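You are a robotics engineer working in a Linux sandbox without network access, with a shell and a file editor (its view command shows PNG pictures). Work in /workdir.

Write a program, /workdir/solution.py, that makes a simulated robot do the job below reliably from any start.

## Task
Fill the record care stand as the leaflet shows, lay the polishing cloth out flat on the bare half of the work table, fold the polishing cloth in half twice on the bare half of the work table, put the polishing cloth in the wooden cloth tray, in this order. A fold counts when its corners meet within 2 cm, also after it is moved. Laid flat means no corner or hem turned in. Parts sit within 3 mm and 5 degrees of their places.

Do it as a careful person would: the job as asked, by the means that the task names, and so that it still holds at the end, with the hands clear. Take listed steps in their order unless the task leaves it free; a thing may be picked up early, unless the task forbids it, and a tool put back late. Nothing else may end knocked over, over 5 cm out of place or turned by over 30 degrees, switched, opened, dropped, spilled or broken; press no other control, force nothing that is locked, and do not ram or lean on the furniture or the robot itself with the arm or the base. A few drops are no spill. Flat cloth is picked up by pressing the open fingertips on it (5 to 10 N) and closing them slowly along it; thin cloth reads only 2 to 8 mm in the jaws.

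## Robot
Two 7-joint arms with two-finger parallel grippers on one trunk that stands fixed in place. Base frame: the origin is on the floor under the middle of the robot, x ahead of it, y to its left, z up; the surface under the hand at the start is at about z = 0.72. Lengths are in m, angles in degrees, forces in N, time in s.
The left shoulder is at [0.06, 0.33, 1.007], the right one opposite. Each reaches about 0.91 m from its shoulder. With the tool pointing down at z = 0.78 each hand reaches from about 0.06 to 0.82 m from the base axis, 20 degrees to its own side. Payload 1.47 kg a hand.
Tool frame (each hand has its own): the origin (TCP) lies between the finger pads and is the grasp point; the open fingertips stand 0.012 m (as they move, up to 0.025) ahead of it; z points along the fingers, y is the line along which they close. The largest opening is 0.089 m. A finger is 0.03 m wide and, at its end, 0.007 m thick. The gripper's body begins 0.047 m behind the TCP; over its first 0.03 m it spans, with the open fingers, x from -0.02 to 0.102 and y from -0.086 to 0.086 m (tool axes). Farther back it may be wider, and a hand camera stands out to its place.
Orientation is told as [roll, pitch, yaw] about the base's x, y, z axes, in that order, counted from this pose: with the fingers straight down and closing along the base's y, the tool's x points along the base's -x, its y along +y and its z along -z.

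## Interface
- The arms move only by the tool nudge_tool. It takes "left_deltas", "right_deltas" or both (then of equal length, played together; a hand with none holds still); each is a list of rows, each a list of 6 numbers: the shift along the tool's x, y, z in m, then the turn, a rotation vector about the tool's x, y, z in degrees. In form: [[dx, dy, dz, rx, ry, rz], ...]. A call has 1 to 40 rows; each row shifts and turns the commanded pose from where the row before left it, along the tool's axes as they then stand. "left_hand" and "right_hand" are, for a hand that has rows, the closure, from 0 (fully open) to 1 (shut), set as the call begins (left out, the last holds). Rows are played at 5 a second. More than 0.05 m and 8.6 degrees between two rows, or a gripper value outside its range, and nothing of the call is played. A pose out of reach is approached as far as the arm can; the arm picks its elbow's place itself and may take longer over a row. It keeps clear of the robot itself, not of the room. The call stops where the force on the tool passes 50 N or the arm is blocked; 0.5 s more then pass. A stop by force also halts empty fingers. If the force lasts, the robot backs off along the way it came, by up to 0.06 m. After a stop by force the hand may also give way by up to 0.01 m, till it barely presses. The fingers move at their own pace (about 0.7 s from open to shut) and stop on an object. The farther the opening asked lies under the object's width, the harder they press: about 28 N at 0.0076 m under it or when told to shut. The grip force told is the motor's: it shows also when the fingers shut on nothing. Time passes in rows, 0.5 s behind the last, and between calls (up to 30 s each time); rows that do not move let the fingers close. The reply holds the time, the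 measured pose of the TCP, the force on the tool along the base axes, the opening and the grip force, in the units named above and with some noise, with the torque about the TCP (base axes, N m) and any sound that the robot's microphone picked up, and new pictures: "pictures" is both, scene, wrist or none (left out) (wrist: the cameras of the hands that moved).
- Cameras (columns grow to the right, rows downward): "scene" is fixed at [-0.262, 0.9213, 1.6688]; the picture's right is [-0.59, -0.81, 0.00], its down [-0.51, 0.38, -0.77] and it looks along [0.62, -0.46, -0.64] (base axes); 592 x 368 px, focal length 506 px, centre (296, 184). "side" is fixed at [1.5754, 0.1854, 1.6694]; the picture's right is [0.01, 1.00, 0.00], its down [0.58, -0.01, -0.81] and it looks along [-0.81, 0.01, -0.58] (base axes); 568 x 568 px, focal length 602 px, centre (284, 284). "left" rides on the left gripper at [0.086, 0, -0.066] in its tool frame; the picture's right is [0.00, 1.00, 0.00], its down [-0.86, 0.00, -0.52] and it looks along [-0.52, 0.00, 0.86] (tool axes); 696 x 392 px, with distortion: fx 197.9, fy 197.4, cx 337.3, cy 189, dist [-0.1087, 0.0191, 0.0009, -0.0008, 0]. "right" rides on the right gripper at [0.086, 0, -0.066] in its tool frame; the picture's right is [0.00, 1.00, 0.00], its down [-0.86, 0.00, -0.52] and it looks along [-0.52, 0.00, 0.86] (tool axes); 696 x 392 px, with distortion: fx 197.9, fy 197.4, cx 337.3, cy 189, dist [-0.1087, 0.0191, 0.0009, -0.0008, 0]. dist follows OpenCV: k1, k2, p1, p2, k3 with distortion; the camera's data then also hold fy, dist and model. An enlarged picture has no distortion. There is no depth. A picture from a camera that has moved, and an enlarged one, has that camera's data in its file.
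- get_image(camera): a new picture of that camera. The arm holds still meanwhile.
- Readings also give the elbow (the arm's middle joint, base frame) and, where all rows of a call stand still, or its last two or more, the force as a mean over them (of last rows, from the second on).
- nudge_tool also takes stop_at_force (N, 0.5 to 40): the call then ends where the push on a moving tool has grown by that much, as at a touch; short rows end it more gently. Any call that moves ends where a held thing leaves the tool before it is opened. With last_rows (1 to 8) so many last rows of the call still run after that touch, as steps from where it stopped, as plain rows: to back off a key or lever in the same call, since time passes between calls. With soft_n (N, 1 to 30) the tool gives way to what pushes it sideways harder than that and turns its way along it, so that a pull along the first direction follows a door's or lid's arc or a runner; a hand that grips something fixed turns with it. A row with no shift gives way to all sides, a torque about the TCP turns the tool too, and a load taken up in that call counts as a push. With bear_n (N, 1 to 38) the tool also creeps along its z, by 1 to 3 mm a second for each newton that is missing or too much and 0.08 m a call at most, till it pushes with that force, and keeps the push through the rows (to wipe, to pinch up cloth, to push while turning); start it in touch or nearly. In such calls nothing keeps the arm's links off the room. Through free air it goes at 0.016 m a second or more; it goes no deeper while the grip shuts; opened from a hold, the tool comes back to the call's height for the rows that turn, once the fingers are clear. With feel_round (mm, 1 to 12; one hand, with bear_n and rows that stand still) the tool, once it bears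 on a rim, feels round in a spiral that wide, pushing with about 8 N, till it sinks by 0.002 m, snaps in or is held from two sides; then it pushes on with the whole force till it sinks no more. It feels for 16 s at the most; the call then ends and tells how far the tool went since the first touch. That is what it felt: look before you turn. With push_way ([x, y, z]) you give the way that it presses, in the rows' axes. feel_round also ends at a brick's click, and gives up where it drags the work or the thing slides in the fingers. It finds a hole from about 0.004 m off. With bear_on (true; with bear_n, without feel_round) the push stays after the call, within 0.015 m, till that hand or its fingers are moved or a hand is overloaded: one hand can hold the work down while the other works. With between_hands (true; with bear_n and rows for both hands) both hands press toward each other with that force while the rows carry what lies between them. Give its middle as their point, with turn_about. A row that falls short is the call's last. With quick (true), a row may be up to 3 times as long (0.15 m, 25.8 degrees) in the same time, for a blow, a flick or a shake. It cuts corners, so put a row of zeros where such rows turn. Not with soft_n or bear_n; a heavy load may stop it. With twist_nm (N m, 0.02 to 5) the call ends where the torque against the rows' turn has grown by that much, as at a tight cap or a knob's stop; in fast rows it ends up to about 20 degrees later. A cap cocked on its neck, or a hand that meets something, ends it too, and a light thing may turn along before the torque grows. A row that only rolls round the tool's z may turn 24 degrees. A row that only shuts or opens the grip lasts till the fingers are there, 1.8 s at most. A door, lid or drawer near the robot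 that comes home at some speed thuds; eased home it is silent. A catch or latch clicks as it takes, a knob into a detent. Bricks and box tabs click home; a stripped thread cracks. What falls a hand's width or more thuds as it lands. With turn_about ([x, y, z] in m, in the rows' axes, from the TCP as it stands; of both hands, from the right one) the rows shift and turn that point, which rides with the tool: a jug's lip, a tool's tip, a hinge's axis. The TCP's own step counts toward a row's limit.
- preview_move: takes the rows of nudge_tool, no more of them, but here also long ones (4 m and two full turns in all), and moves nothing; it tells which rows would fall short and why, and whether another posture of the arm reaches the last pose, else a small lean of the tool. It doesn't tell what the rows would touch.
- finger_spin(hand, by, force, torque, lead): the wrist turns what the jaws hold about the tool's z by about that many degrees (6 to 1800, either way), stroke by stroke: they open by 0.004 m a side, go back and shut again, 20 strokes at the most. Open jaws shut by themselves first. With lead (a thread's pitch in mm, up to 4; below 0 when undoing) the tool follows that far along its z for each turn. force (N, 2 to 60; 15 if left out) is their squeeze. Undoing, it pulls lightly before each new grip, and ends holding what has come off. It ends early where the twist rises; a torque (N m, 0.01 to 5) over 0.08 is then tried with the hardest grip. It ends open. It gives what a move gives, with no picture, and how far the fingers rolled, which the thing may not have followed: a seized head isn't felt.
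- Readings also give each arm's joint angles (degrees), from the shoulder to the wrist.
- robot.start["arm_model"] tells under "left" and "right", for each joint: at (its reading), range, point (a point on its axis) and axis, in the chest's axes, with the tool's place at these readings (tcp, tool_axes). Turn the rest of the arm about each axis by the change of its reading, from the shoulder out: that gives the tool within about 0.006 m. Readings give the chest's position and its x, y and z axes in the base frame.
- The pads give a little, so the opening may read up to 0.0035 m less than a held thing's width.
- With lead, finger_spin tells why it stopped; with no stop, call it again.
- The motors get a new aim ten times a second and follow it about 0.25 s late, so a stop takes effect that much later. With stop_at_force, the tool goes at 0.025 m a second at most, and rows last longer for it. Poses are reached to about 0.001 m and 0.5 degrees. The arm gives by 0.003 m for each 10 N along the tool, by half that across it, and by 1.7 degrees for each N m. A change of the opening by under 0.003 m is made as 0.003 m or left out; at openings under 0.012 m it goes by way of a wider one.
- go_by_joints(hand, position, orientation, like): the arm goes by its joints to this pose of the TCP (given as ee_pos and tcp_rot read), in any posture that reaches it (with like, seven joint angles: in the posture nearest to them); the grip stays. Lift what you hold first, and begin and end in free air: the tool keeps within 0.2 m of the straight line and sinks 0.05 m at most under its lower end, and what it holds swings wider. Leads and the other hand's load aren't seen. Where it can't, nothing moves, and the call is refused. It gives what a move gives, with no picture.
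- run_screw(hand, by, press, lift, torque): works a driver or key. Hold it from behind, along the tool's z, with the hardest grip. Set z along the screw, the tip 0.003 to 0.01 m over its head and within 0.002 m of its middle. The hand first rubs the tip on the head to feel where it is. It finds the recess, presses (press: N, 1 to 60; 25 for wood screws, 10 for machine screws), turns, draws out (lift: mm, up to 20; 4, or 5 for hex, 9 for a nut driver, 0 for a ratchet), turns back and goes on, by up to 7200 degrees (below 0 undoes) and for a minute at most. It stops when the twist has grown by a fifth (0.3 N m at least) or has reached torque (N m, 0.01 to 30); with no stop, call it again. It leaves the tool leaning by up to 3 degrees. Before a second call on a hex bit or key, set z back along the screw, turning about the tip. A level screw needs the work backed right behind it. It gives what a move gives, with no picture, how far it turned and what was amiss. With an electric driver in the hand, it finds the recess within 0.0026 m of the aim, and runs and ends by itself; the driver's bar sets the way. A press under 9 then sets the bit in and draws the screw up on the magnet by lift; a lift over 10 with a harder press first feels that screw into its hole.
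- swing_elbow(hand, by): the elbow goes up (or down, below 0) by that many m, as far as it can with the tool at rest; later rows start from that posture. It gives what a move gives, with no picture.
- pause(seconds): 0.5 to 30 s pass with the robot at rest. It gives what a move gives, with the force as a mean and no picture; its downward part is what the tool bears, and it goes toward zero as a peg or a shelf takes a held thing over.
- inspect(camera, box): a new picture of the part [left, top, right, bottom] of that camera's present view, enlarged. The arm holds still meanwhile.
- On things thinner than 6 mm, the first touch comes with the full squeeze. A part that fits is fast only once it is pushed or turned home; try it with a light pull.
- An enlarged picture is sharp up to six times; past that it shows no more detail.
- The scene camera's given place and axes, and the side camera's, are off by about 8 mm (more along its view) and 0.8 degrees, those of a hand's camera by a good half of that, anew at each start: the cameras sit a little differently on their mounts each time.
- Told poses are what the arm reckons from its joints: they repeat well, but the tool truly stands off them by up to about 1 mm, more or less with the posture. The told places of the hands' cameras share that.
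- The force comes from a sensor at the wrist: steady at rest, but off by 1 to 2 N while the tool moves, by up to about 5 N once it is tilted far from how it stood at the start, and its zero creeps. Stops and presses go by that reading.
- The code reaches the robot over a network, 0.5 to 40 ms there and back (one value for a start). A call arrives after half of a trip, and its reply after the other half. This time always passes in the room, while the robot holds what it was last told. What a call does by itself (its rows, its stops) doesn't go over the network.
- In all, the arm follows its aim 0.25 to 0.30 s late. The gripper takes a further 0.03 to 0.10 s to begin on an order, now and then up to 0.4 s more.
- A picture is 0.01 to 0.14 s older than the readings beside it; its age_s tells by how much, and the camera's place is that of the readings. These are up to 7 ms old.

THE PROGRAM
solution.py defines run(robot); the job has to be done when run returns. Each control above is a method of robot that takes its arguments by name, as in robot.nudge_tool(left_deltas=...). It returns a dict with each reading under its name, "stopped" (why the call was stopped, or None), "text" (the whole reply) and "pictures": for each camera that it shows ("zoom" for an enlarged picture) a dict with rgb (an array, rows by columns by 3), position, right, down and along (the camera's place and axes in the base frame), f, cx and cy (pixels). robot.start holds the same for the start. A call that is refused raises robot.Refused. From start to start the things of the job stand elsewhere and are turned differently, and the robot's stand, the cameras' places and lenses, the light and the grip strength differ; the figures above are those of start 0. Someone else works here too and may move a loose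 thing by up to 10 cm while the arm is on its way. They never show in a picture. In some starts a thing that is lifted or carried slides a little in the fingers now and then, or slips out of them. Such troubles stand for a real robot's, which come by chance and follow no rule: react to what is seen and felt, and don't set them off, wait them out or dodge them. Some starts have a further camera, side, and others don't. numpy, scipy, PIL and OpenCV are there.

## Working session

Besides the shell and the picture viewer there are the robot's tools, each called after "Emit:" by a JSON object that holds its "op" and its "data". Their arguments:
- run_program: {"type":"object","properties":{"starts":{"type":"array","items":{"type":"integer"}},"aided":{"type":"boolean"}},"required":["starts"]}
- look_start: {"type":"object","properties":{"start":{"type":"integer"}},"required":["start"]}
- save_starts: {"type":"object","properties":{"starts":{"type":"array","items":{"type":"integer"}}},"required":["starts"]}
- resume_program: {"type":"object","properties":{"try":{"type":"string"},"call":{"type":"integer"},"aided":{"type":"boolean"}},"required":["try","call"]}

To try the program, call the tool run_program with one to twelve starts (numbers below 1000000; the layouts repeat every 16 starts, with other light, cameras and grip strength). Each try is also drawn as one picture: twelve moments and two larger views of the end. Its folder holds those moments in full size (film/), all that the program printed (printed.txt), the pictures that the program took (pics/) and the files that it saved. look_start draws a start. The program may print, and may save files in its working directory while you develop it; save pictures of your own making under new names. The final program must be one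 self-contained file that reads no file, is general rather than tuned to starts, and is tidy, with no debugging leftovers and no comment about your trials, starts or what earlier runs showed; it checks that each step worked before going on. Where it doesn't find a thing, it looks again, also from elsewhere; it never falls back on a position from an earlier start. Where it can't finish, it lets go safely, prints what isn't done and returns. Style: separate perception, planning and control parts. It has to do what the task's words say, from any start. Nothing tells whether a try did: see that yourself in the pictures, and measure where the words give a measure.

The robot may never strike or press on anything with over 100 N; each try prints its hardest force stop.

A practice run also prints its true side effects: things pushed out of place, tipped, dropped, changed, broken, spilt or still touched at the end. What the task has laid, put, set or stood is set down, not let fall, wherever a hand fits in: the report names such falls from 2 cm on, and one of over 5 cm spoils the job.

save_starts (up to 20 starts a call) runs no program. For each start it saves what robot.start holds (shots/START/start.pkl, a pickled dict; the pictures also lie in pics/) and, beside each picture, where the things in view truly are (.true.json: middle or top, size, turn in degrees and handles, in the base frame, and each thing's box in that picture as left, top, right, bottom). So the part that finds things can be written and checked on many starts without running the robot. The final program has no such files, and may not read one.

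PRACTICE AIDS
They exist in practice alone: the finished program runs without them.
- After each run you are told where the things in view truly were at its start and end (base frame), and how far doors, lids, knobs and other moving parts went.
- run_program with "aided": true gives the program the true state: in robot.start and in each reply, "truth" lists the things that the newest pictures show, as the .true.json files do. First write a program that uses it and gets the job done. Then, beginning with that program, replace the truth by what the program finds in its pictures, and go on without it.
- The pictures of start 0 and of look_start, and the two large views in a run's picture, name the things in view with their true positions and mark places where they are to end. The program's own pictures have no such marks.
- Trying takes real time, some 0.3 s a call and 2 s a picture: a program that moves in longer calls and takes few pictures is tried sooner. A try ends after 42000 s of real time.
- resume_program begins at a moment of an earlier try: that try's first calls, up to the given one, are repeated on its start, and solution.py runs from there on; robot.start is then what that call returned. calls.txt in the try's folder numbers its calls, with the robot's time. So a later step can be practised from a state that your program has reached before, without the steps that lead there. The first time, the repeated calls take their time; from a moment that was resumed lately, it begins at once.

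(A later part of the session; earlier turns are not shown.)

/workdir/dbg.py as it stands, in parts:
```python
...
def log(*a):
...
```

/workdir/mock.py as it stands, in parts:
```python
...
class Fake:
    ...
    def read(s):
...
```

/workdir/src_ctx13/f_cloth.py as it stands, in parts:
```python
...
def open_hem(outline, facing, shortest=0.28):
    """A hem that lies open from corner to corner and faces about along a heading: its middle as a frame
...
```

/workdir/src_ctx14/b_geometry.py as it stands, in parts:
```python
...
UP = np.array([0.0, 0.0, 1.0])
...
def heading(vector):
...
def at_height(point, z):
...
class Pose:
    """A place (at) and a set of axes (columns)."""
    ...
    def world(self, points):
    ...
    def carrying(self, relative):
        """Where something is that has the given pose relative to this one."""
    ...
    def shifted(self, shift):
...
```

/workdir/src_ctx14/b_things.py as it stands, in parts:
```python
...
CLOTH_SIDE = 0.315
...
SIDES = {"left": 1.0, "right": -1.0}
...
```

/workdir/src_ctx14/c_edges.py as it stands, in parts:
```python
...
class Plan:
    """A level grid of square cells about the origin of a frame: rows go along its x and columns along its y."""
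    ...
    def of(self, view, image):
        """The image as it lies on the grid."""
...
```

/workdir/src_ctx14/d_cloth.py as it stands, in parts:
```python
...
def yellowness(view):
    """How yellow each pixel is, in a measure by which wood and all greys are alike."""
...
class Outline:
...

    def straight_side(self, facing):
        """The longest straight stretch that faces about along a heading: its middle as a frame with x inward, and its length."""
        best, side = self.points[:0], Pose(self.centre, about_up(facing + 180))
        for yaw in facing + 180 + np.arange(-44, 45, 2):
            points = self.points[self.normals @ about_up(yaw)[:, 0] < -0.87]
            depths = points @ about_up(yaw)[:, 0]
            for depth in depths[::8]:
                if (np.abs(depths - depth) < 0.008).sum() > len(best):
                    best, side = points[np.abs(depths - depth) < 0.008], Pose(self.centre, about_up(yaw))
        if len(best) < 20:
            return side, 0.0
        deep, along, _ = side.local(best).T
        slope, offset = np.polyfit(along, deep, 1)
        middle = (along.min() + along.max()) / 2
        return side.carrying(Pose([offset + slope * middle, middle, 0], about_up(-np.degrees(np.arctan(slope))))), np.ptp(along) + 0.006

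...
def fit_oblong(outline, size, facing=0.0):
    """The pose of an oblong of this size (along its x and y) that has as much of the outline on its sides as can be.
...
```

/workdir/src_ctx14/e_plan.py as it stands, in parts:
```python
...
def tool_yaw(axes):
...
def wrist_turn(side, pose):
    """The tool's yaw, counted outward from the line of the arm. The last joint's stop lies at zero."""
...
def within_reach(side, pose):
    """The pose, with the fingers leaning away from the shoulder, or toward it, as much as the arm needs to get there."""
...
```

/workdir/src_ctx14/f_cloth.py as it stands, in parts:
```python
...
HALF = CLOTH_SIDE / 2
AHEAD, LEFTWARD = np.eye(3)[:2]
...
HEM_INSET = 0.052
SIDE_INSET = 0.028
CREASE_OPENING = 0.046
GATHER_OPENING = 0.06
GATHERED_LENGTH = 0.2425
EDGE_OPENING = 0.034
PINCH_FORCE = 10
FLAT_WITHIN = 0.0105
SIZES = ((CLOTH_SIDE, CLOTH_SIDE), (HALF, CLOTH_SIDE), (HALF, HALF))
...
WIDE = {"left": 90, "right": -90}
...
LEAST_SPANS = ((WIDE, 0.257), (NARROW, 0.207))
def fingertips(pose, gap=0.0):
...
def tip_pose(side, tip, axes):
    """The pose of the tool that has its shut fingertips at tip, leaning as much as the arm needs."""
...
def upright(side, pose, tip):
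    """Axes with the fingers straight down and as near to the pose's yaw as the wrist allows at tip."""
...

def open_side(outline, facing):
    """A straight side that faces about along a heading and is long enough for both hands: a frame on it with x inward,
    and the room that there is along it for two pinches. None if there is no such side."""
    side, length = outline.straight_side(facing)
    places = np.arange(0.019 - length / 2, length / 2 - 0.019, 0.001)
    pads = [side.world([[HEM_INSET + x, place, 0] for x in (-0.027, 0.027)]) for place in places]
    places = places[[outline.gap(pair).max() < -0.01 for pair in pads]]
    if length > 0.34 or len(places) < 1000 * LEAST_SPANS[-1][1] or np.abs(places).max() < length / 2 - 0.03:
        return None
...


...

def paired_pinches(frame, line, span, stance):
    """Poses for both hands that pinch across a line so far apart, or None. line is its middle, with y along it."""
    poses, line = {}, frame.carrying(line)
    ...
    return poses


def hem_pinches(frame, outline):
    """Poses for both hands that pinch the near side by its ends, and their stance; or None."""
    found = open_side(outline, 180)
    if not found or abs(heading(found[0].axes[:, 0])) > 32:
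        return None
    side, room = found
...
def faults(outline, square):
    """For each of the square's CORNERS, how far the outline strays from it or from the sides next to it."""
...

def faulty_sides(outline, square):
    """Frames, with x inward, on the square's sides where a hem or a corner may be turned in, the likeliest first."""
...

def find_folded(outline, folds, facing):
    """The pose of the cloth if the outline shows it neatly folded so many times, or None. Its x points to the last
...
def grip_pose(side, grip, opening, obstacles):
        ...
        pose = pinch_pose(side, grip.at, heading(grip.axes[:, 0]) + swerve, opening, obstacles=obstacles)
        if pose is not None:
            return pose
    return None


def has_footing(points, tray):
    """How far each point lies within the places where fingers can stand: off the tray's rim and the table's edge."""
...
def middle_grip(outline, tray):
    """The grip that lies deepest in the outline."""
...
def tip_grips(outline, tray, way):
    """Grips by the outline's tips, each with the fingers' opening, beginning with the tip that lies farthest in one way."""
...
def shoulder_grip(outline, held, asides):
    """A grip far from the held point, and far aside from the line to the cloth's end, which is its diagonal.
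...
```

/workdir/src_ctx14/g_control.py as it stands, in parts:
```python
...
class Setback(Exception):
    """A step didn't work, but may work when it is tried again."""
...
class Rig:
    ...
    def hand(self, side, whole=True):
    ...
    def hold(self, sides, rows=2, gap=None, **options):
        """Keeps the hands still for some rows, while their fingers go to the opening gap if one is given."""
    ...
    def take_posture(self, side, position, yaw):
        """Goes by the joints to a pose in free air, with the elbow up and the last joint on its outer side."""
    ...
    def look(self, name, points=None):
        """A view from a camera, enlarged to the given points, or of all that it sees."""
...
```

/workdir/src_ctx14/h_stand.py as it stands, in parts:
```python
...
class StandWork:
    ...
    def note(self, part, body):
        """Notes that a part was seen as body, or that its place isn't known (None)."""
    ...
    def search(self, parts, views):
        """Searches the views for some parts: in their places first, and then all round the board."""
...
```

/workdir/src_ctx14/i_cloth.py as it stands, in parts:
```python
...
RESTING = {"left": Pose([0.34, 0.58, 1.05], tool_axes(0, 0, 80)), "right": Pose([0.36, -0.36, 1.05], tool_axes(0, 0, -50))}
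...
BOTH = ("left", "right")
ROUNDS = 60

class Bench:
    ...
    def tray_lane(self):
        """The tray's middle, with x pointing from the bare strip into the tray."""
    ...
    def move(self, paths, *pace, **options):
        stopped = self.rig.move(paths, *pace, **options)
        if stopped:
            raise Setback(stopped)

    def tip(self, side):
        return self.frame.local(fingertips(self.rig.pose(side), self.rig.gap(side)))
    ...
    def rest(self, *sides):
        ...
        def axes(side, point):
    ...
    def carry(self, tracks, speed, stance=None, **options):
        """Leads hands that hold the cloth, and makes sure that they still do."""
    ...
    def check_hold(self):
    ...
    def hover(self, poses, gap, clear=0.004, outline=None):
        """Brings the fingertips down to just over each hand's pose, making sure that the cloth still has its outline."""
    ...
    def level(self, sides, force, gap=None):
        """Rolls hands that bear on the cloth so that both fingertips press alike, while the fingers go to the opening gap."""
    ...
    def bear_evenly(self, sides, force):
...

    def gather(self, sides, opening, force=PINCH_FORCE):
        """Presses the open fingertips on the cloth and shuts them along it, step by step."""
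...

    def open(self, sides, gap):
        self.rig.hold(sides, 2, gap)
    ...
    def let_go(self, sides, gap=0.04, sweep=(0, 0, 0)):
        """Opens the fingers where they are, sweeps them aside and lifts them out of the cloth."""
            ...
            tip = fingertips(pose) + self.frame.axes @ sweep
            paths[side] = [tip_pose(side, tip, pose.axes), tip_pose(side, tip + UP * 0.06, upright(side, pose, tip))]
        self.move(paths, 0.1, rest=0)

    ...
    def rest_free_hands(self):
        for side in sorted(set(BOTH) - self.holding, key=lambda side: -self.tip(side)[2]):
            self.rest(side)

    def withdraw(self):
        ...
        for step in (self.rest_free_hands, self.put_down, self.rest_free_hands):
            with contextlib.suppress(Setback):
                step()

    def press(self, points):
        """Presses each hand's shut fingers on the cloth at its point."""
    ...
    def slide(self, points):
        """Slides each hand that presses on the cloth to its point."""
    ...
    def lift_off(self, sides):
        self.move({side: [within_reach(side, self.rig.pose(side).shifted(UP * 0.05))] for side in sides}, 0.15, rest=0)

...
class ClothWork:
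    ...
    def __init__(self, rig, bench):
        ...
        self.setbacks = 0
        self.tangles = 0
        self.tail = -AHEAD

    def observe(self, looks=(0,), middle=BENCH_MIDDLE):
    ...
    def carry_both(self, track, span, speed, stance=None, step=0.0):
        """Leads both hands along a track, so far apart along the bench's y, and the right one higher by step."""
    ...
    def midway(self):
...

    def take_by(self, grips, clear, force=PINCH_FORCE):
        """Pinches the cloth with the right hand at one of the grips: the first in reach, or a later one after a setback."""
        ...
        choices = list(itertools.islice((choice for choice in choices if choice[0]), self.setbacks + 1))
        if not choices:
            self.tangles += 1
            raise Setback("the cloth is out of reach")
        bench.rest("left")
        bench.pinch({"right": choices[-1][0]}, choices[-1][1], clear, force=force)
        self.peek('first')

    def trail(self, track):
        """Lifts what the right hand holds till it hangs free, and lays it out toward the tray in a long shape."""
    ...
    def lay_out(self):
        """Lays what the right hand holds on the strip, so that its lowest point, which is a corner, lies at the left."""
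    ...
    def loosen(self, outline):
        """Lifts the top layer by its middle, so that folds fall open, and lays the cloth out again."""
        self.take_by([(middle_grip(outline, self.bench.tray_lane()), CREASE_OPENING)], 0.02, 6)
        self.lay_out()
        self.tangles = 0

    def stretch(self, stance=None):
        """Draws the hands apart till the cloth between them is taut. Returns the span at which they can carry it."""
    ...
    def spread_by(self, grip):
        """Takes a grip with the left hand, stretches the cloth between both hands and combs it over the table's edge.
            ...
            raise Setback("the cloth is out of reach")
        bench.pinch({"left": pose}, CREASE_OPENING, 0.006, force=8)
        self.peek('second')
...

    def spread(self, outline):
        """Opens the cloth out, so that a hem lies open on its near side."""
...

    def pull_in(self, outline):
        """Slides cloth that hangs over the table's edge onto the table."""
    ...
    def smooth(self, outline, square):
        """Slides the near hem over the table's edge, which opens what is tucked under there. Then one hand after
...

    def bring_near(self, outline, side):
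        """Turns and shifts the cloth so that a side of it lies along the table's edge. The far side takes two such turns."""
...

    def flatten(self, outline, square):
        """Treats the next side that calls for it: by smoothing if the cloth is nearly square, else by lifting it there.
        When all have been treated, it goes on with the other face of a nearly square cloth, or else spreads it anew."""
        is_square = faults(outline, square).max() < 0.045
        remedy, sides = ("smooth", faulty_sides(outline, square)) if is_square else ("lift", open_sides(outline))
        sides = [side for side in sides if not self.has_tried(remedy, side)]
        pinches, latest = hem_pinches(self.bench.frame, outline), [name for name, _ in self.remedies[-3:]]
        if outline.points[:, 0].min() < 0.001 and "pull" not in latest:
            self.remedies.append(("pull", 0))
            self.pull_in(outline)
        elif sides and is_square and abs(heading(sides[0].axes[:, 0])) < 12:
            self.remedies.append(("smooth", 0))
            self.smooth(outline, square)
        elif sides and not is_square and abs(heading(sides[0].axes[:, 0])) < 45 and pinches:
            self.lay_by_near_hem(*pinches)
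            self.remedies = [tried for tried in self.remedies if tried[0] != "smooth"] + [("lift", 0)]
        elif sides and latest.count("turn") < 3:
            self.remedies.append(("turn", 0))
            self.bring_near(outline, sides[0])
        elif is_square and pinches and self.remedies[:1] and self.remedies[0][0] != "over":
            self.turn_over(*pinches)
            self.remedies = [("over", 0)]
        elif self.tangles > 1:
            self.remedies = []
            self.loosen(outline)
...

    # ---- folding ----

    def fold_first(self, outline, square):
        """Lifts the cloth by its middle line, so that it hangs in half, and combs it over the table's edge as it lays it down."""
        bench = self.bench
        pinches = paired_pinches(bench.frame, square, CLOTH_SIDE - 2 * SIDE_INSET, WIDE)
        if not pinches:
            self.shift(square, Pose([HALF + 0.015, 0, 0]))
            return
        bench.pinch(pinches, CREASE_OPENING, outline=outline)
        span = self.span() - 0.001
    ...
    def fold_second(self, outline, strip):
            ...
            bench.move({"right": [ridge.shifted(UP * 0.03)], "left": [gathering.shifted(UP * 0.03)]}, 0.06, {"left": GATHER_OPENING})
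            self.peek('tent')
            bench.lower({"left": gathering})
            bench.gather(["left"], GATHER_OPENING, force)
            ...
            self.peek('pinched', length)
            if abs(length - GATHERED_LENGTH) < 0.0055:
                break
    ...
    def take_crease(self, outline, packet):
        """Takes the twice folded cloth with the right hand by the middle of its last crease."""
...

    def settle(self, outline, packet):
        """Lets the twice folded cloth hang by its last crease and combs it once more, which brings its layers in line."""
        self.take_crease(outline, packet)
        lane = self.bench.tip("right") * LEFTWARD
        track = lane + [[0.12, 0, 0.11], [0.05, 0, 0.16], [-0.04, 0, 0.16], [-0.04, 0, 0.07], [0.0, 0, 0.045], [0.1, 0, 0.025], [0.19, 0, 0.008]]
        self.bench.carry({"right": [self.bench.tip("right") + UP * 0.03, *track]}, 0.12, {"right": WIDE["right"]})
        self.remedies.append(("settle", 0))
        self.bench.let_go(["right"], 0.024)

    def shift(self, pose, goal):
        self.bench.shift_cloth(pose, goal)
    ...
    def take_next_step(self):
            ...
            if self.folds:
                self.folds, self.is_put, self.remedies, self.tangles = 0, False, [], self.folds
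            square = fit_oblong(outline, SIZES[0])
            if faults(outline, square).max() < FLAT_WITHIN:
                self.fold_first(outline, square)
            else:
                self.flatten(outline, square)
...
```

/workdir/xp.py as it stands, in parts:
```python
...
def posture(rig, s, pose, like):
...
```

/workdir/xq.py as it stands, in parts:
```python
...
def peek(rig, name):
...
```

View /workdir/v/a.png

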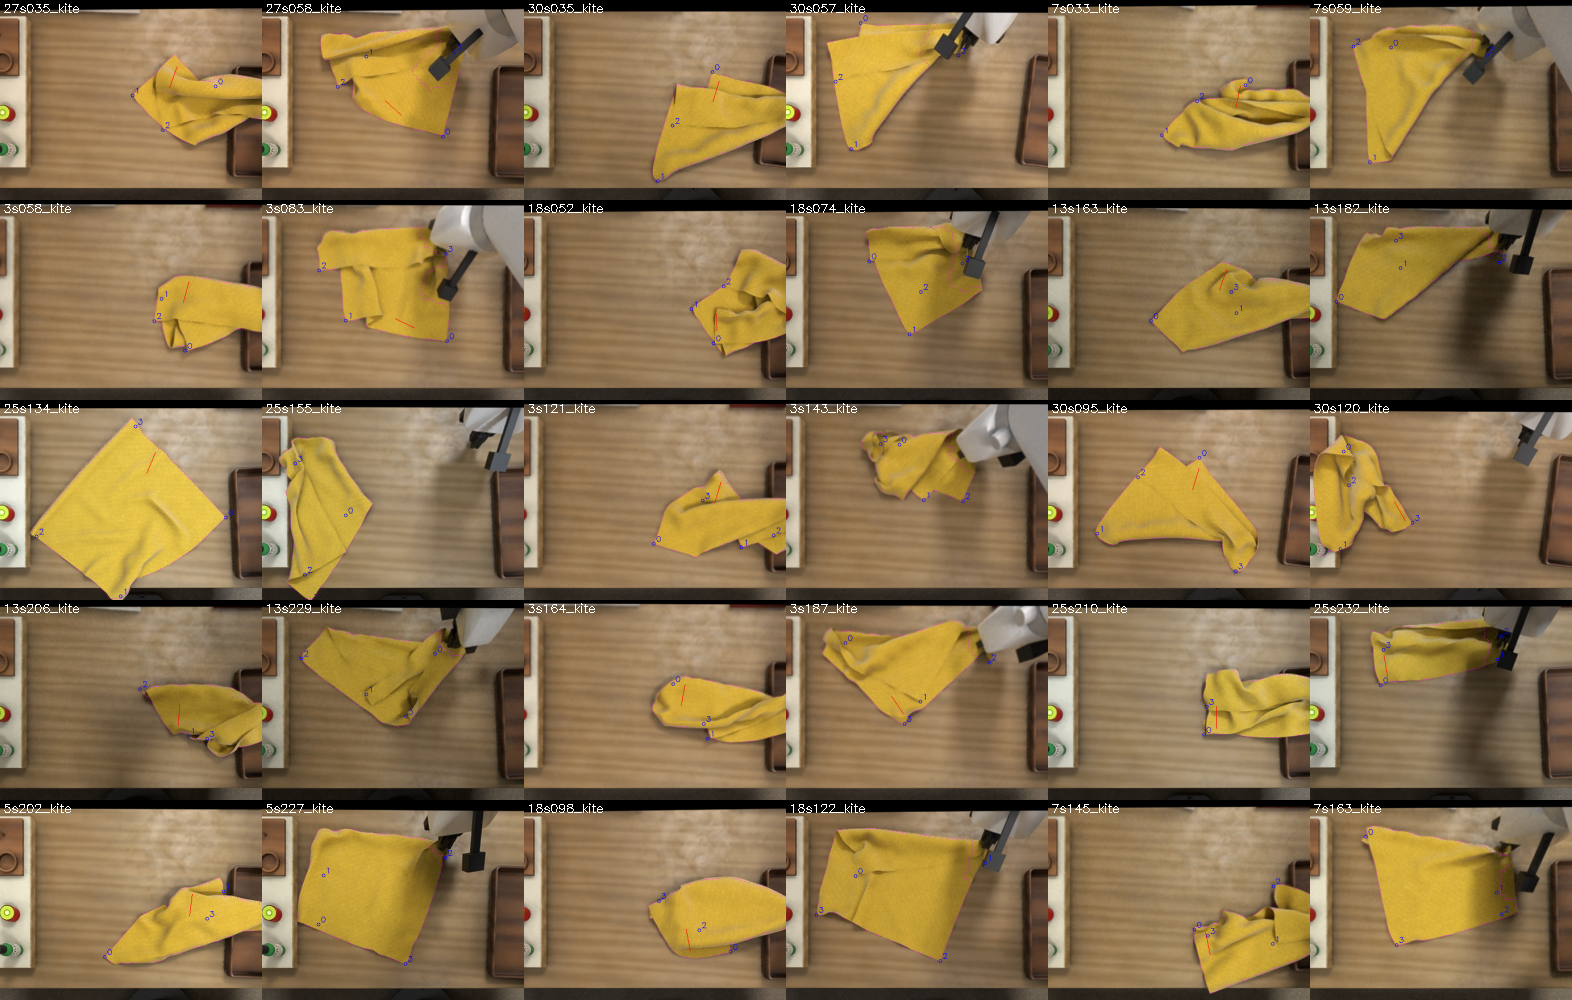

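```bash
cd /workdir && ls -d src_*; grep -n "SPREADING" -r src_ctx12 src_ctx13 2>/dev/null | cut -c1-260; grep -n "MOST_TURN\|def wrist_turn\|def yaw_for\|def within_reach\|def between\|def reachable\|def stretch" src/*.py | cut -c1-200; sed -n '/^def wrist_turn/,/^def look_pose/p' src/e_plan.py
```

```text
src_ctx10
src_ctx11
src_ctx12
src_ctx13
src_ctx14
src_ctx8
src_ctx12/i_cloth.py:280:        top = bench.frame.carrying(Pose([0.14, 0.08, 0.40], tool_axes(0, 0, SPREADING["right"])))
src_ctx12/i_cloth.py:283:        bench.carry({"right": [[0.14, 0.02, 0.34], [0.15, -0.2, 0.1], [0.15, -0.31, 0.05]]}, 0.17, SPREADING)
src_ctx12/i_cloth.py:301:        self.carry_both([[0.1, 0, 0.33]], span, 0.17, SPREADING)
src_ctx12/i_cloth.py:302:        bench.lead({side: [[0.1, sign * 0.17, 0.33]] for side, sign in SIDES.items()}, 0.05, SPREADING, rest=0, stop_at_force=2.5)
src_ctx12/i_cloth.py:305:                        self.span() - 0.006, 0.17, SPREADING)
src_ctx12/f_cloth.py:21:SPREADING = {"left": 90, "right": 120}
src_ctx13/i_cloth.py:330:        self.carry_both([[0.1, 0, 0.33]], span, 0.17, SPREADING)
src_ctx13/i_cloth.py:331:        bench.lead({side: [[0.1, sign * 0.17, 0.33]] for side, sign in SIDES.items()}, 0.05, SPREADING, rest=0, stop_at_force=2.5)
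src_ctx13/i_cloth.py:335:                        self.span() - 0.006, 0.17, SPREADING)
src_ctx13/f_cloth.py:22:SPREADING = {"left": 90, "right": 225}
src/e_plan.py:7:MOST_TURN = 336
src/e_plan.py:10:def stretch(side, pose):
src/e_plan.py:21:def wrist_turn(side, pose):
src/e_plan.py:26:def reachable(side, pose, most_turn=215):
src/e_plan.py:35:def within_reach(side, pose):
src/e_plan.py:45:def yaw_for(side, point, turn):
src/e_plan.py:62:def between(side, start, goal, spacing=0.03):
src/f_cloth.py:45:            if (all(reachable(side, pose.shifted(UP * rise), MOST_TURN) for rise in (0, 0.05))
src/f_cloth.py:64:    return tool_axes(0, 0, yaw_for(side, tip, np.clip(turn, 15, MOST_TURN)))
src/i_cloth.py:313:    def stretch(self, stance=None):
def wrist_turn(side, pose):
    """The tool's yaw, counted outward from the line of the arm. The last joint's stop lies at zero."""
    return (SIDES[side] * (tool_yaw(pose.axes) - heading(pose.at - SHOULDERS[side])) + 20.0) % 360.0 - 20.0


def reachable(side, pose, most_turn=215):
    return stretch(side, pose) < ARM_LENGTH and 12 <= wrist_turn(side, pose) <= most_turn


def is_cramped(side, pose):
    """Whether the wrist is so near the shoulder that the elbow is at its stop."""
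    return np.linalg.norm(pose.at - WRIST_LENGTH * pose.axes[:, 2] - SHOULDERS[side]) < 0.215


def within_reach(side, pose):
    """The pose, with the fingers leaning away from the shoulder, or toward it, as much as the arm needs to get there."""
    hinge = np.cross(unit(at_height(pose.at - SHOULDERS[side], 0)), UP) * (-1 if is_cramped(side, pose) else 1)
    for lean in range(0, 61):
        leaned = Pose(pose.at, turned(hinge * np.radians(lean)) @ pose.axes)
        if stretch(side, leaned) < ARM_LENGTH - 0.004 and not is_cramped(side, leaned):
            break
    return leaned


def yaw_for(side, point, turn):
    """The tool's yaw that has the wrist turned by so much at a point."""
    return heading(point - SHOULDERS[side]) + SIDES[side] * turn


def look_pose(side, eye, target, yaw):
```

```bash
cd /workdir && cat > t6.py <<'E'
import glob,re,numpy as np
# right-hand yaw at first grip, at kite, at the spread; true held corner's inward direction
for r in ('083','086','087'):
  for d in sorted(glob.glob(f'runs/{r}_start*')):
    L=open(d+'/log.txt').read().split('\n'); out=[]; yaw=None; n=False; lp=None
    for l in L:
        m=re.search(r' r \[([^\]]*)\] \[([^\]]*)\]',l)
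        if m: yaw=float(m.group(2).split()[2]); rp=np.array(m.group(1).split(),float)
        m=re.search(r' l \[([^\]]*)\] \[([^\]]*)\]',l)
        if m: lp=np.array(m.group(1).split(),float)
        if 'GAPS first' in l: out.append('| F y%d'%yaw)
        if 'GAPS second' in l: out.append('S y%d az%d'%(yaw,np.degrees(np.arctan2(*(lp-rp)[1::-1]))%360))
        if 'NOTE' in l: n=True
        if 'TRUE' in l and n: n=False; out.append('(%s)'%re.search(r'open ([\d.]+)',l).group(1))
    print(d[5:].replace('_start',':'),' '.join(out))
E
python t6.py | cut -c1-210
```

```text
083:1 (0.4) S y-38 az99 (0.25) S y-89 az70 (0.31) (0.36) S y-129 az71 (0.49) S y-128 az118 (0.48) S y-129 az127 (0.36) (0.35) S y-47 az76 (0.41)
083:13 (0.42) S y-44 az96 (0.53) (0.39) S y-116 az107 (0.48) S y-116 az144 (0.54) S y-116 az142 (0.35) (0.31) S y-29 az75 (0.63)
083:18 (0.4) S y-42 az108 (0.47) (0.3) S y-3 az82 (0.57) S y-3 az144 (0.71) S y-3 az166 (0.6) (0.37) S y-3 az75 (0.38) S y-3 az126 (0.64) S y-3 az133 (0.45)
083:25 (0.36) S y-41 az100 (0.57) (0.23)
083:29 (0.37) S y-43 az102 (0.72) (0.31) S y-53 az92 (0.68) S y-53 az174
083:3 (0.34) S y-24 az84 (0.84) (0.21)
083:30 (0.42) S y-41 az82 (0.79) (0.18)
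083:32 (0.34) S y-43 az89 (0.7)
086:1 | F y140 (0.26) S y120 az90 (0.39) S y120 az125 (0.47) S y119 az128 (0.47) | F y-169 (0.35) S y119 az83 (0.71)
086:13 | F y135 (0.32) S y119 az83 (0.48) S y-134 az143 (0.62) S y-135 az157 (0.3) | F y134 (0.52) S y119 az111 (0.83)
086:18 | F y137 (0.44) S y119 az63 (0.59) S y-134 az141 (0.41) S y-135 az128 (0.24) | F y-168 (0.45) S y119 az77 (0.45)
086:25 | F y138 (0.4) S y119 az80 (0.8) | F y136 (0.33) S y119 az72 (0.35)
086:27 | F y138 (0.35) S y119 az73 (0.53) S y-134 az137 (0.65) S y-134 az156 (0.25) | F y-108 (0.43) S y120 az106 (0.76) S y-134 az170 (0.38)
086:29 | F y134 (0.4) S y119 az83 (0.35) S y-135 az129 (0.54) S y-135 az158 (0.29) | F y136 (0.5) S y119 az107 (0.59) S y-135 az171 (0.41)
086:3 | F y-178 (0.36) S y119 az122 (0.42) S y119 az131 (0.44) S y119 az152 (0.28)
086:30 | F y115 (0.23) | F y-118 (0.29) S y120 az88 (0.33) S y119 az121 (0.32) S y119 az116 (0.22)
086:32 | F y138 (0.43) S y120 az81 (0.81)
086:4 | F y136 | F y121 (0.26) S y119 az76 (0.55) | F y-117 (0.33) S y119 az84 (0.64) S y-135 az158
086:5 | F y150 (0.37) S y119 az74 (0.41) S y119 az129 (0.6) S y119 az165 (0.32) | F y158 (0.55) S y119 az107 (0.58) S y119 az142 (0.77) S y119 az177 (0.54)
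086:7 | F y143 (0.45) S y120 az69 (0.55)
087:1 | F y-41 (0.42) S y-41 az97 (0.82)
087:13 | F y-47 (0.39) S y-47 az76 (0.71) | F y13 (0.4) S y-5 az70 (0.4) | F y98 (0.3) S y99 az88 (0.45)
087:18 | F y-14 (0.33) S y-14 az91 (0.38) | F y-17 (0.35) S y-17 az101 (0.66)
087:25 | F y-42 (0.39) S y-42 az82 (0.82) | F y2 (0.82) S y-6 az66 (0.38) | F y-15 (0.31) S y-15 az89 (0.29) S y-15 az99
087:27 | F y-43 (0.34) S y-43 az69 (0.47) S y-43 az135
087:29 | F y-44 (0.35) S y-44 az81 (0.78)
087:3 | F y-15 (0.29) S y-15 az75 (0.52) S y-17 az152 | F y-140 (0.35) S y-140 az73 (0.27) | F y-153 (0.3) S y-153 az79 (0.43) S y-153 az121
087:30 | F y-40 (0.4) S y-40 az72 (0.44) | F y-26 (0.46) S y-26 az73 (0.25) S y-26 az118
087:32 | F y-40 (0.37) S y-39 az77 (0.67)
087:4 | F y-44 | F y-26 (0.22) | F y-28 (0.46) S y-28 az114 (0.8)
087:5 | F y-72 (0.47) S y-72 az95 (0.84) | F y39 (0.34) S y8 az81 (0.62)
087:7 | F y-39 (0.32) S y-39 az77 (0.44) | F y31 (0.36) S y-4 az102 (0.57)
```

```bash
cd /workdir && grep -n -m1 -B8 -A14 "SHORT" runs/087_start27/log.txt | cut -c1-330; grep -m1 -B3 -A3 "SHORT" runs/083_start1/log.txt | cut -c1-400; sed -n '/^def between/,/^def /p' src/e_plan.py
```

```text
86-139.4 #71 nudge 2 {'left_hand': 0.84, 'bear_n': 8} l [640.2 102.  748. ] [ -0.5  -8.1 -57.9] gap 13.6 g0 F[0.8 0.4 8. ] 
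87-145.2 #72 nudge 2 {'left_hand': 1.0, 'bear_n': 8} l [639.9 101.1 747.8] [ -0.8  -8.2 -57.8] gap 3.5 g8 F[-0.5  0.1  8.4] 
88-146.0 #73 nudge 1 {'bear_n': 8} l [639.9 101.1 747.8] [ -0.8  -8.2 -57.8] gap 3.5 g9 F[-0.4  0.1  8.3] 
89-147.1 #74 nudge 2 {'left_hand': 0.84, 'bear_n': 8} l [640.5 102.1 748. ] [ -0.4  -8.4 -57.8] gap 13.6 g0 F[0.9 0.7 8.1] 
90-148.7 #75 nudge 2 {'left_hand': 1.0, 'bear_n': 8} l [639.6 100.7 747.8] [ -0.5  -8.2 -58.1] gap 1.9 g28 F[-1.1 -1.   7.3] 
91-150.1 #76 nudge 4  l [638.1 101.6 766.6] [ -0.6  -8.  -58. ] gap 1.6 g28 F[ 0.2  0.  -0.2] 
92-150.1   GAPS second [(1.6, 28), (1.9, 28)] 
93-153.1 #77 nudge 33  l [638.7  99.  803.9] [-3.3 -3.8 11.5] gap 1.6 g28 F[ 0.1  0.  -0.1] r [763.9 -25.  800.9] [ 15.7  -6.6 -43.3] gap 1.9 g28 F[ 0.   0.3 -0.6] 
94:153.1    SHORT time: 153.1 left_ee_pos: [0.6387, 0.099, 0.8039] left_tcp_rot: [-3.3, -3.8, 11.5] left_wrist_force: [0.1, 0.0, -0.1] left_wrist_torque: [-0.03, -0.02, -0.04] left_finger_gap: 0.0016 left_grip_force: 28.1 left_joint angles: [72.6, 79.8, -85.7, 89.0, 83.3, 82.4, [72.6, 79.8, -85.7, 89.0, 83.3, 82.4, 175.4] [21.0,
95-153.1 < SETBACK spread_by the arm fell short of its goal
96-154.2 #78 nudge 9  l [638.7  99.1 803.4] [-2.8 -3.3 11.1] gap 1.6 g28 F[ 0.1 -0.1  0.1] r [766.7 -21.2 804.4] [ 15.9  -7.4 -42.7] gap 1.9 g28 F[-0.4  0.3 -0.8] 
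97-154.2    SHORT time: 154.2 left_ee_pos: [0.6387, 0.0991, 0.8034] left_tcp_rot: [-2.8, -3.3, 11.1] left_wrist_force: [0.1, -0.1, 0.1] left_wrist_torque: [0.0, -0.02, -0.04] left_finger_gap: 0.0016 left_grip_force: 28.0 left_joint angles: [72.1, 87.9, -93.6, 87.9, 91.1, 90.6,  [72.1, 87.9, -93.6, 87.9, 91.1, 90.6, 175.1] [21.4,
98-155.6 #79 nudge 2 {'right_hand': 0.55, 'left_hand': 0.55} l [638.7  99.1 803.4] [-2.8 -3.3 11.1] gap 39.7 g0 F[-0.1  0.1  0.1] r [766.4 -21.1 803.1] [ 15.9  -7.4 -42.7] gap 40.0 g0 F[-0.2  0.3 -0.5] 
99-157.2 #80 nudge 6  l [637.9  98.8 825.4] [-1.7 -2.  10.1] gap 39.7 g0 F[0.1 0.  0. ] r [766.4 -21.  833.5] [ 15.9  -7.4 -42.2] gap 40.0 g0 F[ 0.   0.3 -0.4] 
100-157.2    SHORT time: 157.2 left_ee_pos: [0.6379, 0.0988, 0.8254] left_tcp_rot: [-1.7, -2.0, 10.1] left_wrist_force: [0.1, 0.0, 0.0] left_wrist_torque: [-0.02, 0.0, -0.01] left_finger_gap: 0.0397 left_grip_force: 0.2 left_joint angles: [70.9, 82.8, -91.9, 85.4, 84.9, 90.6, 17 [70.9, 82.8, -91.9, 85.4, 84.9, 90.6, 175.4] [21.1
101-161.4 #81 nudge 18  r [ 360.  -359.9 1049.8] [  0.   -0.1 -50.1] gap 40.0 g0 F[ 0.1  0.4 -0.7] 
102-162.4 #82 nudge 19  l [636.6  97.6 858.5] [-1.7 -2.2  9.7] gap 39.7 g0 F[ 0.1 -0.1 -0.2] 
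103-162.4    SHORT time: 162.4 left_ee_pos: [0.6366, 0.0976, 0.8585] left_tcp_rot: [-1.7, -2.2, 9.7] left_wrist_force: [0.1, -0.1, -0.2] left_wrist_torque: [0.01, 0.01, 0.0] left_finger_gap: 0.0397 left_grip_force: 0.0 left_joint angles: [69.6, 88.7, -102.9, 84.3, 91.9, 100.9, 1 [69.6, 88.7, -102.9, 84.3, 91.9, 100.9, 175.2] [4.
104-163.4 #83 nudge 9 {'left_hand': 1.0} l [636.1  96.4 872.9] [-1.7 -2.2  9.6] gap 0.0 g22 F[ 0.   0.2 -0.1] r [ 359.9 -360.  1049.9] [ -0.1  -0.1 -50.1] gap 40.0 g0 F[ 0.2  0.4 -0.7] 
105-163.4    SHORT time: 163.4 left_ee_pos: [0.6361, 0.0964, 0.8729] left_tcp_rot: [-1.7, -2.2, 9.6] left_wrist_force: [0.0, 0.2, -0.1] left_wrist_torque: [-0.04, 0.0, 0.0] left_finger_gap: 0.0 left_grip_force: 22.1 left_joint angles: [69.8, 84.9, -101.0, 83.4, 88.0, 99.4, 175.5 [69.8, 84.9, -101.0, 83.4, 88.0, 99.4, 175.5] [4.0
106-164.4 #84 nudge 2  r [ 359.9 -360.  1049.9] [ -0.1  -0.1 -50.1] gap 40.0 g0 F[ 0.   0.4 -0.7] 
107-165.4 #85 nudge 18  l [636.   97.2 890.6] [-1.7 -2.1  9.2] gap 0.0 g23 F[-0.1  0.1 -0.1] 
108-165.4    SHORT time: 165.4 left_ee_pos: [0.636, 0.0972, 0.8906] left_tcp_rot: [-1.7, -2.1, 9.2] left_wrist_force: [-0.1, 0.1, -0.1] left_wrist_torque: [-0.01, -0.02, -0.01] left_finger_gap: 0.0 left_grip_force: 23.1 left_joint angles: [68.9, 84.7, -103.6, 82.2, 88.4, 102.1,  [68.9, 84.7, -103.6, 82.2, 88.4, 102.1, 175.2] [4.
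404.3   TRUE [[306, 144, 1], [111, -30, 1], [278, -116, 1], [208, 79, 1]] open 0.41 top 42 sides [118. 261. 187. 207.] MEET 262
404.3 > spread_by
407.8 #213 nudge 22 {'left_hand': 0.48} l [623.8  27.8 898.6] [ 0.  -1.5 90.2] gap 46.4 g0 F[-0.2 -0.3  0. ] 
407.8    SHORT time: 407.8 left_ee_pos: [0.6238, 0.0278, 0.8986] left_tcp_rot: [0.0, -1.5, 90.2] left_wrist_force: [-0.2, -0.3, 0.0] left_wrist_torque: [0.05, -0.04, 0.0] left_finger_gap: 0.0464 left_grip_force: 0.1 left_joint angles: [22.5, 38.1, 8.9, 74.8, -7.4, 68.4, -57. [22.5, 38.1, 8.9, 74.8, -7.4, 68.4, -57.5] [9.2, 66.9, 20.1, 52.7, -23.1, 52.3, -103.8]
407.8 < SETBACK spread_by the arm fell short of its goal
408.7 #214 nudge 2  r [767.6 -86.7 755.5] [ 10.   -4.  -47.8] gap 2.4 g5 F[0.  0.6 0.6] 
410.1 #215 nudge 2 {'right_hand': 0.55} r [767.5 -86.8 755.5] [ 10.   -4.1 -47.8] gap 39.6 g0 F[0.1 0.4 0.2] 
def between(side, start, goal, spacing=0.03):
    """Poses from start (left out) to goal, along which the wrist doesn't pass its stop."""
    swing = SIDES[side] * (wrist_turn(side, goal) - wrist_turn(side, start))
    swing += wrapped(heading(goal.at - SHOULDERS[side]) - heading(start.at - SHOULDERS[side]))
    unswung = Pose(goal.at, about_up(-swing) @ goal.axes)
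    count = 1 + int(max(np.linalg.norm(goal.at - start.at) / spacing, abs(swing) / 15))
    poses = [(share, start.toward(unswung, share)) for share in np.linspace(0, 1, count + 1)[1:]]
    return [Pose(pose.at, about_up(share * swing) @ pose.axes) for share, pose in poses]


def route(side, start, goal, skin, obstacles, margin):
```

```bash
cd /workdir && cat ed.py && cat > p1.py <<'E'
import re
def sub(f, a, b, n=1):
    s = open(f).read(); assert s.count(a) >= 1, (f, a[:60]); assert n != 1 or s.count(a) == 1, (f, s.count(a), a[:60]); open(f, 'w').write(s.replace(a, b))
def cut(f, start, end, new=''):
    s = open(f).read(); i = s.index(start); j = s.index(end, i + 1); open(f, 'w').write(s[:i] + new + s[j:])
E
cat > p2.py <<'E'
from p1 import *
D, F, I = 'src/d_cloth.py', 'src/f_cloth.py', 'src/i_cloth.py'
sub(D, '''    def straight_side(self''', '''    def later_share(self, view, point):
        """What share of the table about a point in the base frame a later view shows as covered."""
        plan = Plan(Pose(point), 0.025, 0.002)
        known = plan.known(view)
        return float((known & (plan.of(view, yellowness(view)) > self.least_tint)).sum() / max(known.sum(), 1))

    def straight_side(self''')
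sub(F, 'GATHER_OPENING = 0.06\nGATHERED_LENGTH = 0.2425', 'GATHER_OPENING = 0.074\nGATHERED_LENGTH = 0.2435')
cut(F, 'def open_side(', 'def paired_pinches', '''def open_hem(outline):
    """The near side, if most of the cloth lies open and that side is straight and long enough for both hands:
    a frame on it with x inward, and the room that there is along it for two pinches. Else None."""
    side, length = outline.straight_side(180)
    places = np.arange(0.019 - length / 2, length / 2 - 0.019, 0.001)
    pads = [side.world([[HEM_INSET + x, place, 0] for x in (-0.027, 0.027)]) for place in places]
    places = places[[outline.gap(pair).max() < -0.01 for pair in pads]]
    if (outline.area < 0.53 * CLOTH_SIDE ** 2 or length > 0.34 or abs(heading(side.axes[:, 0])) > 34
            or len(places) < 1000 * LEAST_SPANS[-1][1] or np.abs(places).max() < length / 2 - 0.03):
        return None
    return side.carrying(Pose(LEFTWARD * (places[0] + places[-1]) / 2)), np.ptp(places)


''')
sub(F, '''    found = open_side(outline, 180)
    if not found or abs(heading(found[0].axes[:, 0])) > 32:
''', '''    found = open_hem(outline)
    if not found:
''')
cut(F, 'def faulty_sides', 'def find_folded')
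sub(F, '''        if pose is not None:
            return pose
    return None


def has_footing''', '''        if pose is not None and wrist_turn(side, pose) < 250:
            return pose
    return None


def has_footing''')

sub(I, '''        stopped = self.rig.move(paths, *pace, **options)
        if stopped:
            raise Setback(stopped)

    def tip''', '''        """Moves hands as the rig does. A hand that has let go may still be stopped by the cloth leaving it; it then goes on."""
        stopped = self.rig.move(paths, *pace, **options)
        if stopped and any(f"({side} hand): the held thing left" in stopped for side in set(paths) - self.holding):
            stopped = self.rig.move(paths, *pace, **options)
        if stopped:
            raise Setback(stopped)

    def tip''')
cut(I, '    def gather(', '    def open(', '''    def gather(self, sides, opening, force=PINCH_FORCE, last_force=None):
        """Presses the open fingertips on the cloth and shuts them along it, step by step.
        Easing to a small last_force lets lower layers drop out of the ridge."""
        self.holding.update(sides)
        self.bear_evenly(sides, force)
        for gap in np.arange(opening - 0.008, 0.02, -0.008):
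            self.level(sides, force, gap)
        if last_force:
            self.rig.hold(sides, 2, bear_n=last_force)
        self.level(sides, last_force or force, 0.0)
        self.check_hold()

    def firm_up(self, side, force, squeeze):
        """Shuts the fingers anew on the ridge that they have raised, if they don't squeeze it so hard."""
        for _ in range(2):
            if self.rig.grip(side) < squeeze:
                self.rig.hold([side], 1, bear_n=force)
            if self.rig.grip(side) >= squeeze:
                break
            for gap in (0.014, 0.0):
                self.rig.hold([side], 2, gap, bear_n=force)

    def pinch(self, poses, opening, clear=0.004, outline=None, force=PINCH_FORCE, last_force=None, squeeze=2):
        """Pinches the cloth up at each hand's pose and lifts it a little."""
        self.hover(poses, opening, clear, outline)
        self.gather(list(poses), opening, force, last_force)
        for side in poses:
            self.firm_up(side, last_force or force, squeeze)
        self.move({side: [self.rig.pose(side).shifted(UP * 0.025)] for side in poses}, 0.08, rest=0)
        self.check_hold()

''')
sub(I, '''tip_pose(side, tip + UP * 0.06, upright(side, pose, tip))]
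        self.move(paths, 0.1, rest=0)''', '''tip_pose(side, tip + UP * 0.08, upright(side, pose, tip))]
        self.move(paths, 0.11, rest=0)''')
sub(I, '''        for side in sorted(set(BOTH) - self.holding, key=lambda side: -self.tip(side)[2]):
            self.rest(side)
''', '''        """Takes each hand that holds nothing to its resting place, by the joints if its arm is in a tight posture."""
        for side in sorted(set(BOTH) - self.holding, key=lambda side: -self.tip(side)[2]):
            try:
                self.rest(side)
            except Setback:
                pose = self.rig.pose(side)
                self.move({side: [within_reach(side, Pose(at_height(pose.at, RESTING[side].at[2]), pose.axes))]}, 0.15)
                self.rig.take_posture(side, RESTING[side].at.tolist(), tool_yaw(RESTING[side].axes))
''')
sub(I, 'with contextlib.suppress(Setback):\n                step()', 'with contextlib.suppress(Setback, self.rig.robot.Refused):\n                step()')
sub(I, '''shifted(UP * 0.05))] for side in sides}, 0.15, rest=0)''', '''shifted(UP * 0.08))] for side in sides}, 0.17, rest=0)''')
sub(I, '''        if not choices:
            self.tangles += 1
            raise''', '''        if not choices:
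            raise''')
sub(I, '''        self.take_by([(middle_grip(outline, self.bench.tray_lane()), CREASE_OPENING)], 0.02, 6)
        self.lay_out()
        self.tangles = 0
''', '''        self.take_by([(middle_grip(outline, self.bench.tray_lane()), CREASE_OPENING)], 0.02, force=7, last_force=3)
        self.lay_out()
''')
sub(I, 'def take_by(self, grips, clear, force=PINCH_FORCE):', 'def take_by(self, grips, clear, **forces):')
sub(I, 'clear, force=force)\n        self.peek', 'clear, **forces)\n        self.peek')
sub(I, '''CREASE_OPENING, 0.006, force=8)''', '''CREASE_OPENING, 0.006, force=8, last_force=3, squeeze=15)''')
cut(I, '    def spread(self, outline):', '    def pull_in', '''    def observe_held(self):
        """The outline of the cloth, which has to reach up to the right hand."""
        outline = self.observe()
        if outline.gap(self.bench.tip("right"))[0] > 0.1:
            raise Setback("the cloth has slipped out of the fingers")
        return outline

    def spread(self, outline):
        """Opens the cloth out, so that a hem lies open on its near side."""
        bench = self.bench
        self.take_by(tip_grips(self.observe((0, 1), outline.middle), bench.tray_lane(), self.tail), 0.007)
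        self.tail = -AHEAD
        self.trail([[0.15, -0.2, 0.1], [0.15, -0.31, 0.05]])
        outline = self.observe_held()
        grip = shoulder_grip(outline, bench.tip("right"), range(-45, 46))
        self.note(outline, grip)
        if grip is None:
            bench.rest("left")
            self.lay_out()
            return
        self.spread_by(grip)
        outline, held = self.observe_held(), bench.tip("right")
        grip = None if open_hem(outline) else shoulder_grip(outline, held, range(10, 85)) or shoulder_grip(outline, held, range(-70, -10))
        self.note(outline, grip)
        if grip is not None:
            self.spread_by(grip)
        bench.let_go(["right"])

    def turn_over(self, pinches, stance):
        """Lifts the cloth by its near hem and lays it on its other face, combing it over the table's edge."""
        self.bench.pinch(pinches, CREASE_OPENING, force=8)
        self.carry_both([at_height(self.midway(), 0.06), [0.1, 0, 0.27], [-0.05, 0, 0.27], [-0.05, 0, 0.15], [0.04, 0, 0.06],
                         [0.27, 0, 0.025], [0.285, 0, 0.015]], self.span() - 0.002, 0.15, stance)
        self.bench.let_go(BOTH)

    def lay_by_near_hem(self, outline, pinches, stance):
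        """Lifts the cloth by its near hem and lays it down toward the robot till that hem hangs over the table's edge.
        One hand after the other lets go and presses on the far part, and then both draw the hem back over the edge."""
        bench = self.bench
        bench.pinch(pinches, CREASE_OPENING, force=8)
        self.peek('hem')
        span = self.span() - 0.002
        self.carry_both([self.midway() + [0.01, 0, 0.03], [0.2, 0, 0.2], [0.27, 0, 0.275]], span, 0.15, stance)
        if span < 0.25:
            span = self.stretch(stance)
        self.carry_both([[0.325, 0, 0.278]], span, 0.15, stance)
        self.carry_both([[0.32, 0, 0.256], [0.285, 0, 0.236], [0.245, 0, 0.22], [0.205, 0, 0.198], [0.08, 0, 0.078], [0.02, 0, 0.05],
                         [-0.022, 0, 0.046], [-0.02, 0, 0.02], [-0.014, 0, 0.008]], span, 0.12, stance)
        for side, sign in SIDES.items():
            bench.let_go([side], 0.03, [-0.012, 0, 0])
            bench.press({side: [0.14, sign * 0.13, 0]})
            if bench.holding and outline.later_share(self.rig.look(side), fingertips(self.rig.pose(side))) < 0.6:
                raise Setback("too little of the cloth lies on the table")
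        bench.slide({side: [0.262, sign * 0.13, 0] for side, sign in SIDES.items()})
        bench.lift_off(BOTH)

''')
cut(I, '    def bring_near', '    # ---- folding ----', '''    def flatten(self, outline, square):
        """Applies the next remedy to cloth that doesn't lie flat. remedies names those since it was last spread."""
        pinches, lifts = hem_pinches(self.bench.frame, outline), self.remedies.count("lift")
        is_square = faults(outline, square).max() < 0.045 and abs(heading(square.axes[:, 0])) < 12
        if outline.points[:, 0].min() < 0.001 and self.remedies[-1:] != ["pull"]:
            self.remedies.append("pull")
            self.pull_in(outline)
        elif is_square and self.remedies.count("smooth") <= lifts and "smooth" not in self.remedies[-2:][::-1][:1 + (self.remedies[-1:] == ["pull"])]:
            self.remedies.append("smooth")
            self.smooth(outline, square)
        elif pinches and lifts == 2 and "turn" not in self.remedies:
            self.remedies.append("turn")
            self.turn_over(*pinches)
        elif pinches and lifts < 4:
            self.remedies.append("lift")
            self.lay_by_near_hem(outline, *pinches)
        elif self.spreads >= MOST_SPREADS:
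            self.remedies, self.spreads = [], 0
            self.loosen(outline)
        else:
            self.remedies, self.spreads = [], self.spreads + 1
            self.spread(outline)

''')
sub(I, '''        is_square = faults(outline, square).max() < 0.045 and abs(heading(square.axes[:, 0])) < 12
''', '''        is_square = faults(outline, square).max() < 0.045 and abs(heading(square.axes[:, 0])) < 12
        is_smoothed = [remedy for remedy in self.remedies if remedy != "pull"][-1:] == ["smooth"]
''')
sub(I, '''is_square and self.remedies.count("smooth") <= lifts and "smooth" not in self.remedies[-2:][::-1][:1 + (self.remedies[-1:] == ["pull"])]:''', 'is_square and not is_smoothed:')
sub(I, 'self.tangles = 0\n        self.tail', 'self.spreads = 0\n        self.tail')
sub(I, 'ROUNDS = 60', 'MOST_SPREADS = 3\nROUNDS = 60')
sub(I, '''    def fold_first(self, outline, square):''', '''    def fold_first(self, outline, pinches):''')
sub(I, '''        pinches = paired_pinches(bench.frame, square, CLOTH_SIDE - 2 * SIDE_INSET, WIDE)
        if not pinches:
            self.shift(square, Pose([HALF + 0.015, 0, 0]))
            return
''', '')
sub(I, '''                self.folds, self.is_put, self.remedies, self.tangles = 0, False, [], self.folds
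            square = fit_oblong(outline, SIZES[0])
            if faults(outline, square).max() < FLAT_WITHIN:
                self.fold_first(outline, square)
''', '''                self.folds, self.is_put, self.remedies, self.spreads = 0, False, [], MOST_SPREADS
            square = fit_oblong(outline, SIZES[0])
            pinches = paired_pinches(self.bench.frame, square, CLOTH_SIDE - 2 * SIDE_INSET, WIDE)
            if pinches and faults(outline, square).max() < FLAT_WITHIN:
                self.fold_first(outline, pinches)
''')
sub(I, '''            self.peek('tent')
''', '''            self.peek('tent', outline, line)
''')
sub(I, '''if abs(length - GATHERED_LENGTH) < 0.0055:''', '''if abs(length - GATHERED_LENGTH) < 0.0075 and self.rig.gap("left") < 0.0075:''')
cut(I, '    def settle(self', '    def shift(self', '''    def settle(self, outline, packet):
        """Lifts the twice folded cloth by its last crease and draws it along, which brings its layers in line."""
        self.remedies.append("settle")
        self.take_crease(outline, packet)
        track = at_height(self.bench.tip("right"), 0) + [[0.0, 0, 0.03], [0.0, 0, 0.06], [0.05, 0, 0.05], [0.08, 0, 0.02], [0.09, 0, 0.008]]
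        self.bench.carry({"right": track}, 0.08)
        self.bench.let_go(["right"], 0.024)

''')
E
python p2.py && grep -n "tangles\|open_side\b" src/*.py; grep -n "^def tool_yaw" -A4 src/*.py; grep -n "class Plan" -A32 src/c_edges.py src/b_geometry.py | cut -c1-170
```

```text
F, I = 'src/f_cloth.py', 'src/i_cloth.py'
def sub(f, a, b, n=1):
    t = open(f).read(); assert t.count(a) >= 1, (f, a[:60]); assert n == 0 or t.count(a) == n, (f, a[:60], t.count(a)); open(f, 'w').write(t.replace(a, b))
def between_marks(f, start, end, new):
    t = open(f).read(); i = t.index(start); j = t.index(end, i) if end else len(t); open(f, 'w').write(t[:i] + new + t[j:])
src/b_geometry.py:60:    cylinders, the circles in rims (x, y, radius, z) and the level rectangles in frames (x0, x1, y0, y1, z)
src/e_plan.py:17:def tool_yaw(axes):
src/e_plan.py-18-    return heading(axes[:, 1]) - 90.0
src/e_plan.py-19-
src/e_plan.py-20-
src/e_plan.py-21-def wrist_turn(side, pose):
src/c_edges.py:247:class Plan:
src/c_edges.py-248-    """A level grid of square cells about the origin of a frame: rows go along its x and columns along its y."""
src/c_edges.py-249-
src/c_edges.py-250-    def __init__(self, frame, half, step):
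src/c_edges.py-251-        self.frame, self.step = frame, step
src/c_edges.py-252-        offsets = np.arange(-half, half + step / 2, step)
src/c_edges.py-253-        self.cells = np.stack(np.meshgrid(offsets, offsets, [0.0], indexing="ij"), axis=-1)[:, :, 0]
src/c_edges.py-254-        self.places = frame.world(self.cells)
src/c_edges.py-255-
src/c_edges.py-256-    def of(self, view, image):
src/c_edges.py-257-        """The image as it lies on the grid."""
src/c_edges.py-258-        return sample(image, view.project(self.places))
src/c_edges.py-259-
src/c_edges.py-260-    def known(self, view):
src/c_edges.py-261-        """Which cells the view shows."""
src/c_edges.py-262-        stride = max(1, round(0.008 / self.step))
src/c_edges.py-263-        coarse = self.places[::stride, ::stride]
src/c_edges.py-264-        shown = ndimage.binary_erosion(view.shows(coarse.reshape(-1, 3)).reshape(coarse.shape[:2]), border_value=1)
src/c_edges.py-265-        return np.kron(shown, np.ones((stride, stride), bool))[:len(self.places), :len(self.places)]
src/c_edges.py-266-
src/c_edges.py-267-
src/c_edges.py-268-def find_pattern(view, tones, plan, pattern):
src/c_edges.py-269-    """Where on the plan the tones best match a pattern (bright where pattern(x, y) holds), as a pose, or None."""
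src/c_edges.py-270-    image, known = plan.of(view, tones), plan.known(view)
src/c_edges.py-271-    if not known.any():
src/c_edges.py-272-        return None
src/c_edges.py-273-    image = np.where(known, image, np.median(image[known])).astype(np.float32)
src/c_edges.py-274-    patch = Plan(Pose(np.zeros(3)), 0.19, plan.step).cells
src/c_edges.py-275-    candidates = []
src/c_edges.py-276-    for yaw in range(-44, 45, 4):
src/c_edges.py-277-        x, y, _ = np.moveaxis(patch @ about_up(yaw), -1, 0)
src/c_edges.py-278-        match = cv2.matchTemplate(image, pattern(np.abs(x), np.abs(y), x).astype(np.float32), cv2.TM_CCOEFF_NORMED)
src/c_edges.py-279-        row, column = np.unravel_index(match.argmax(), match.shape)
```

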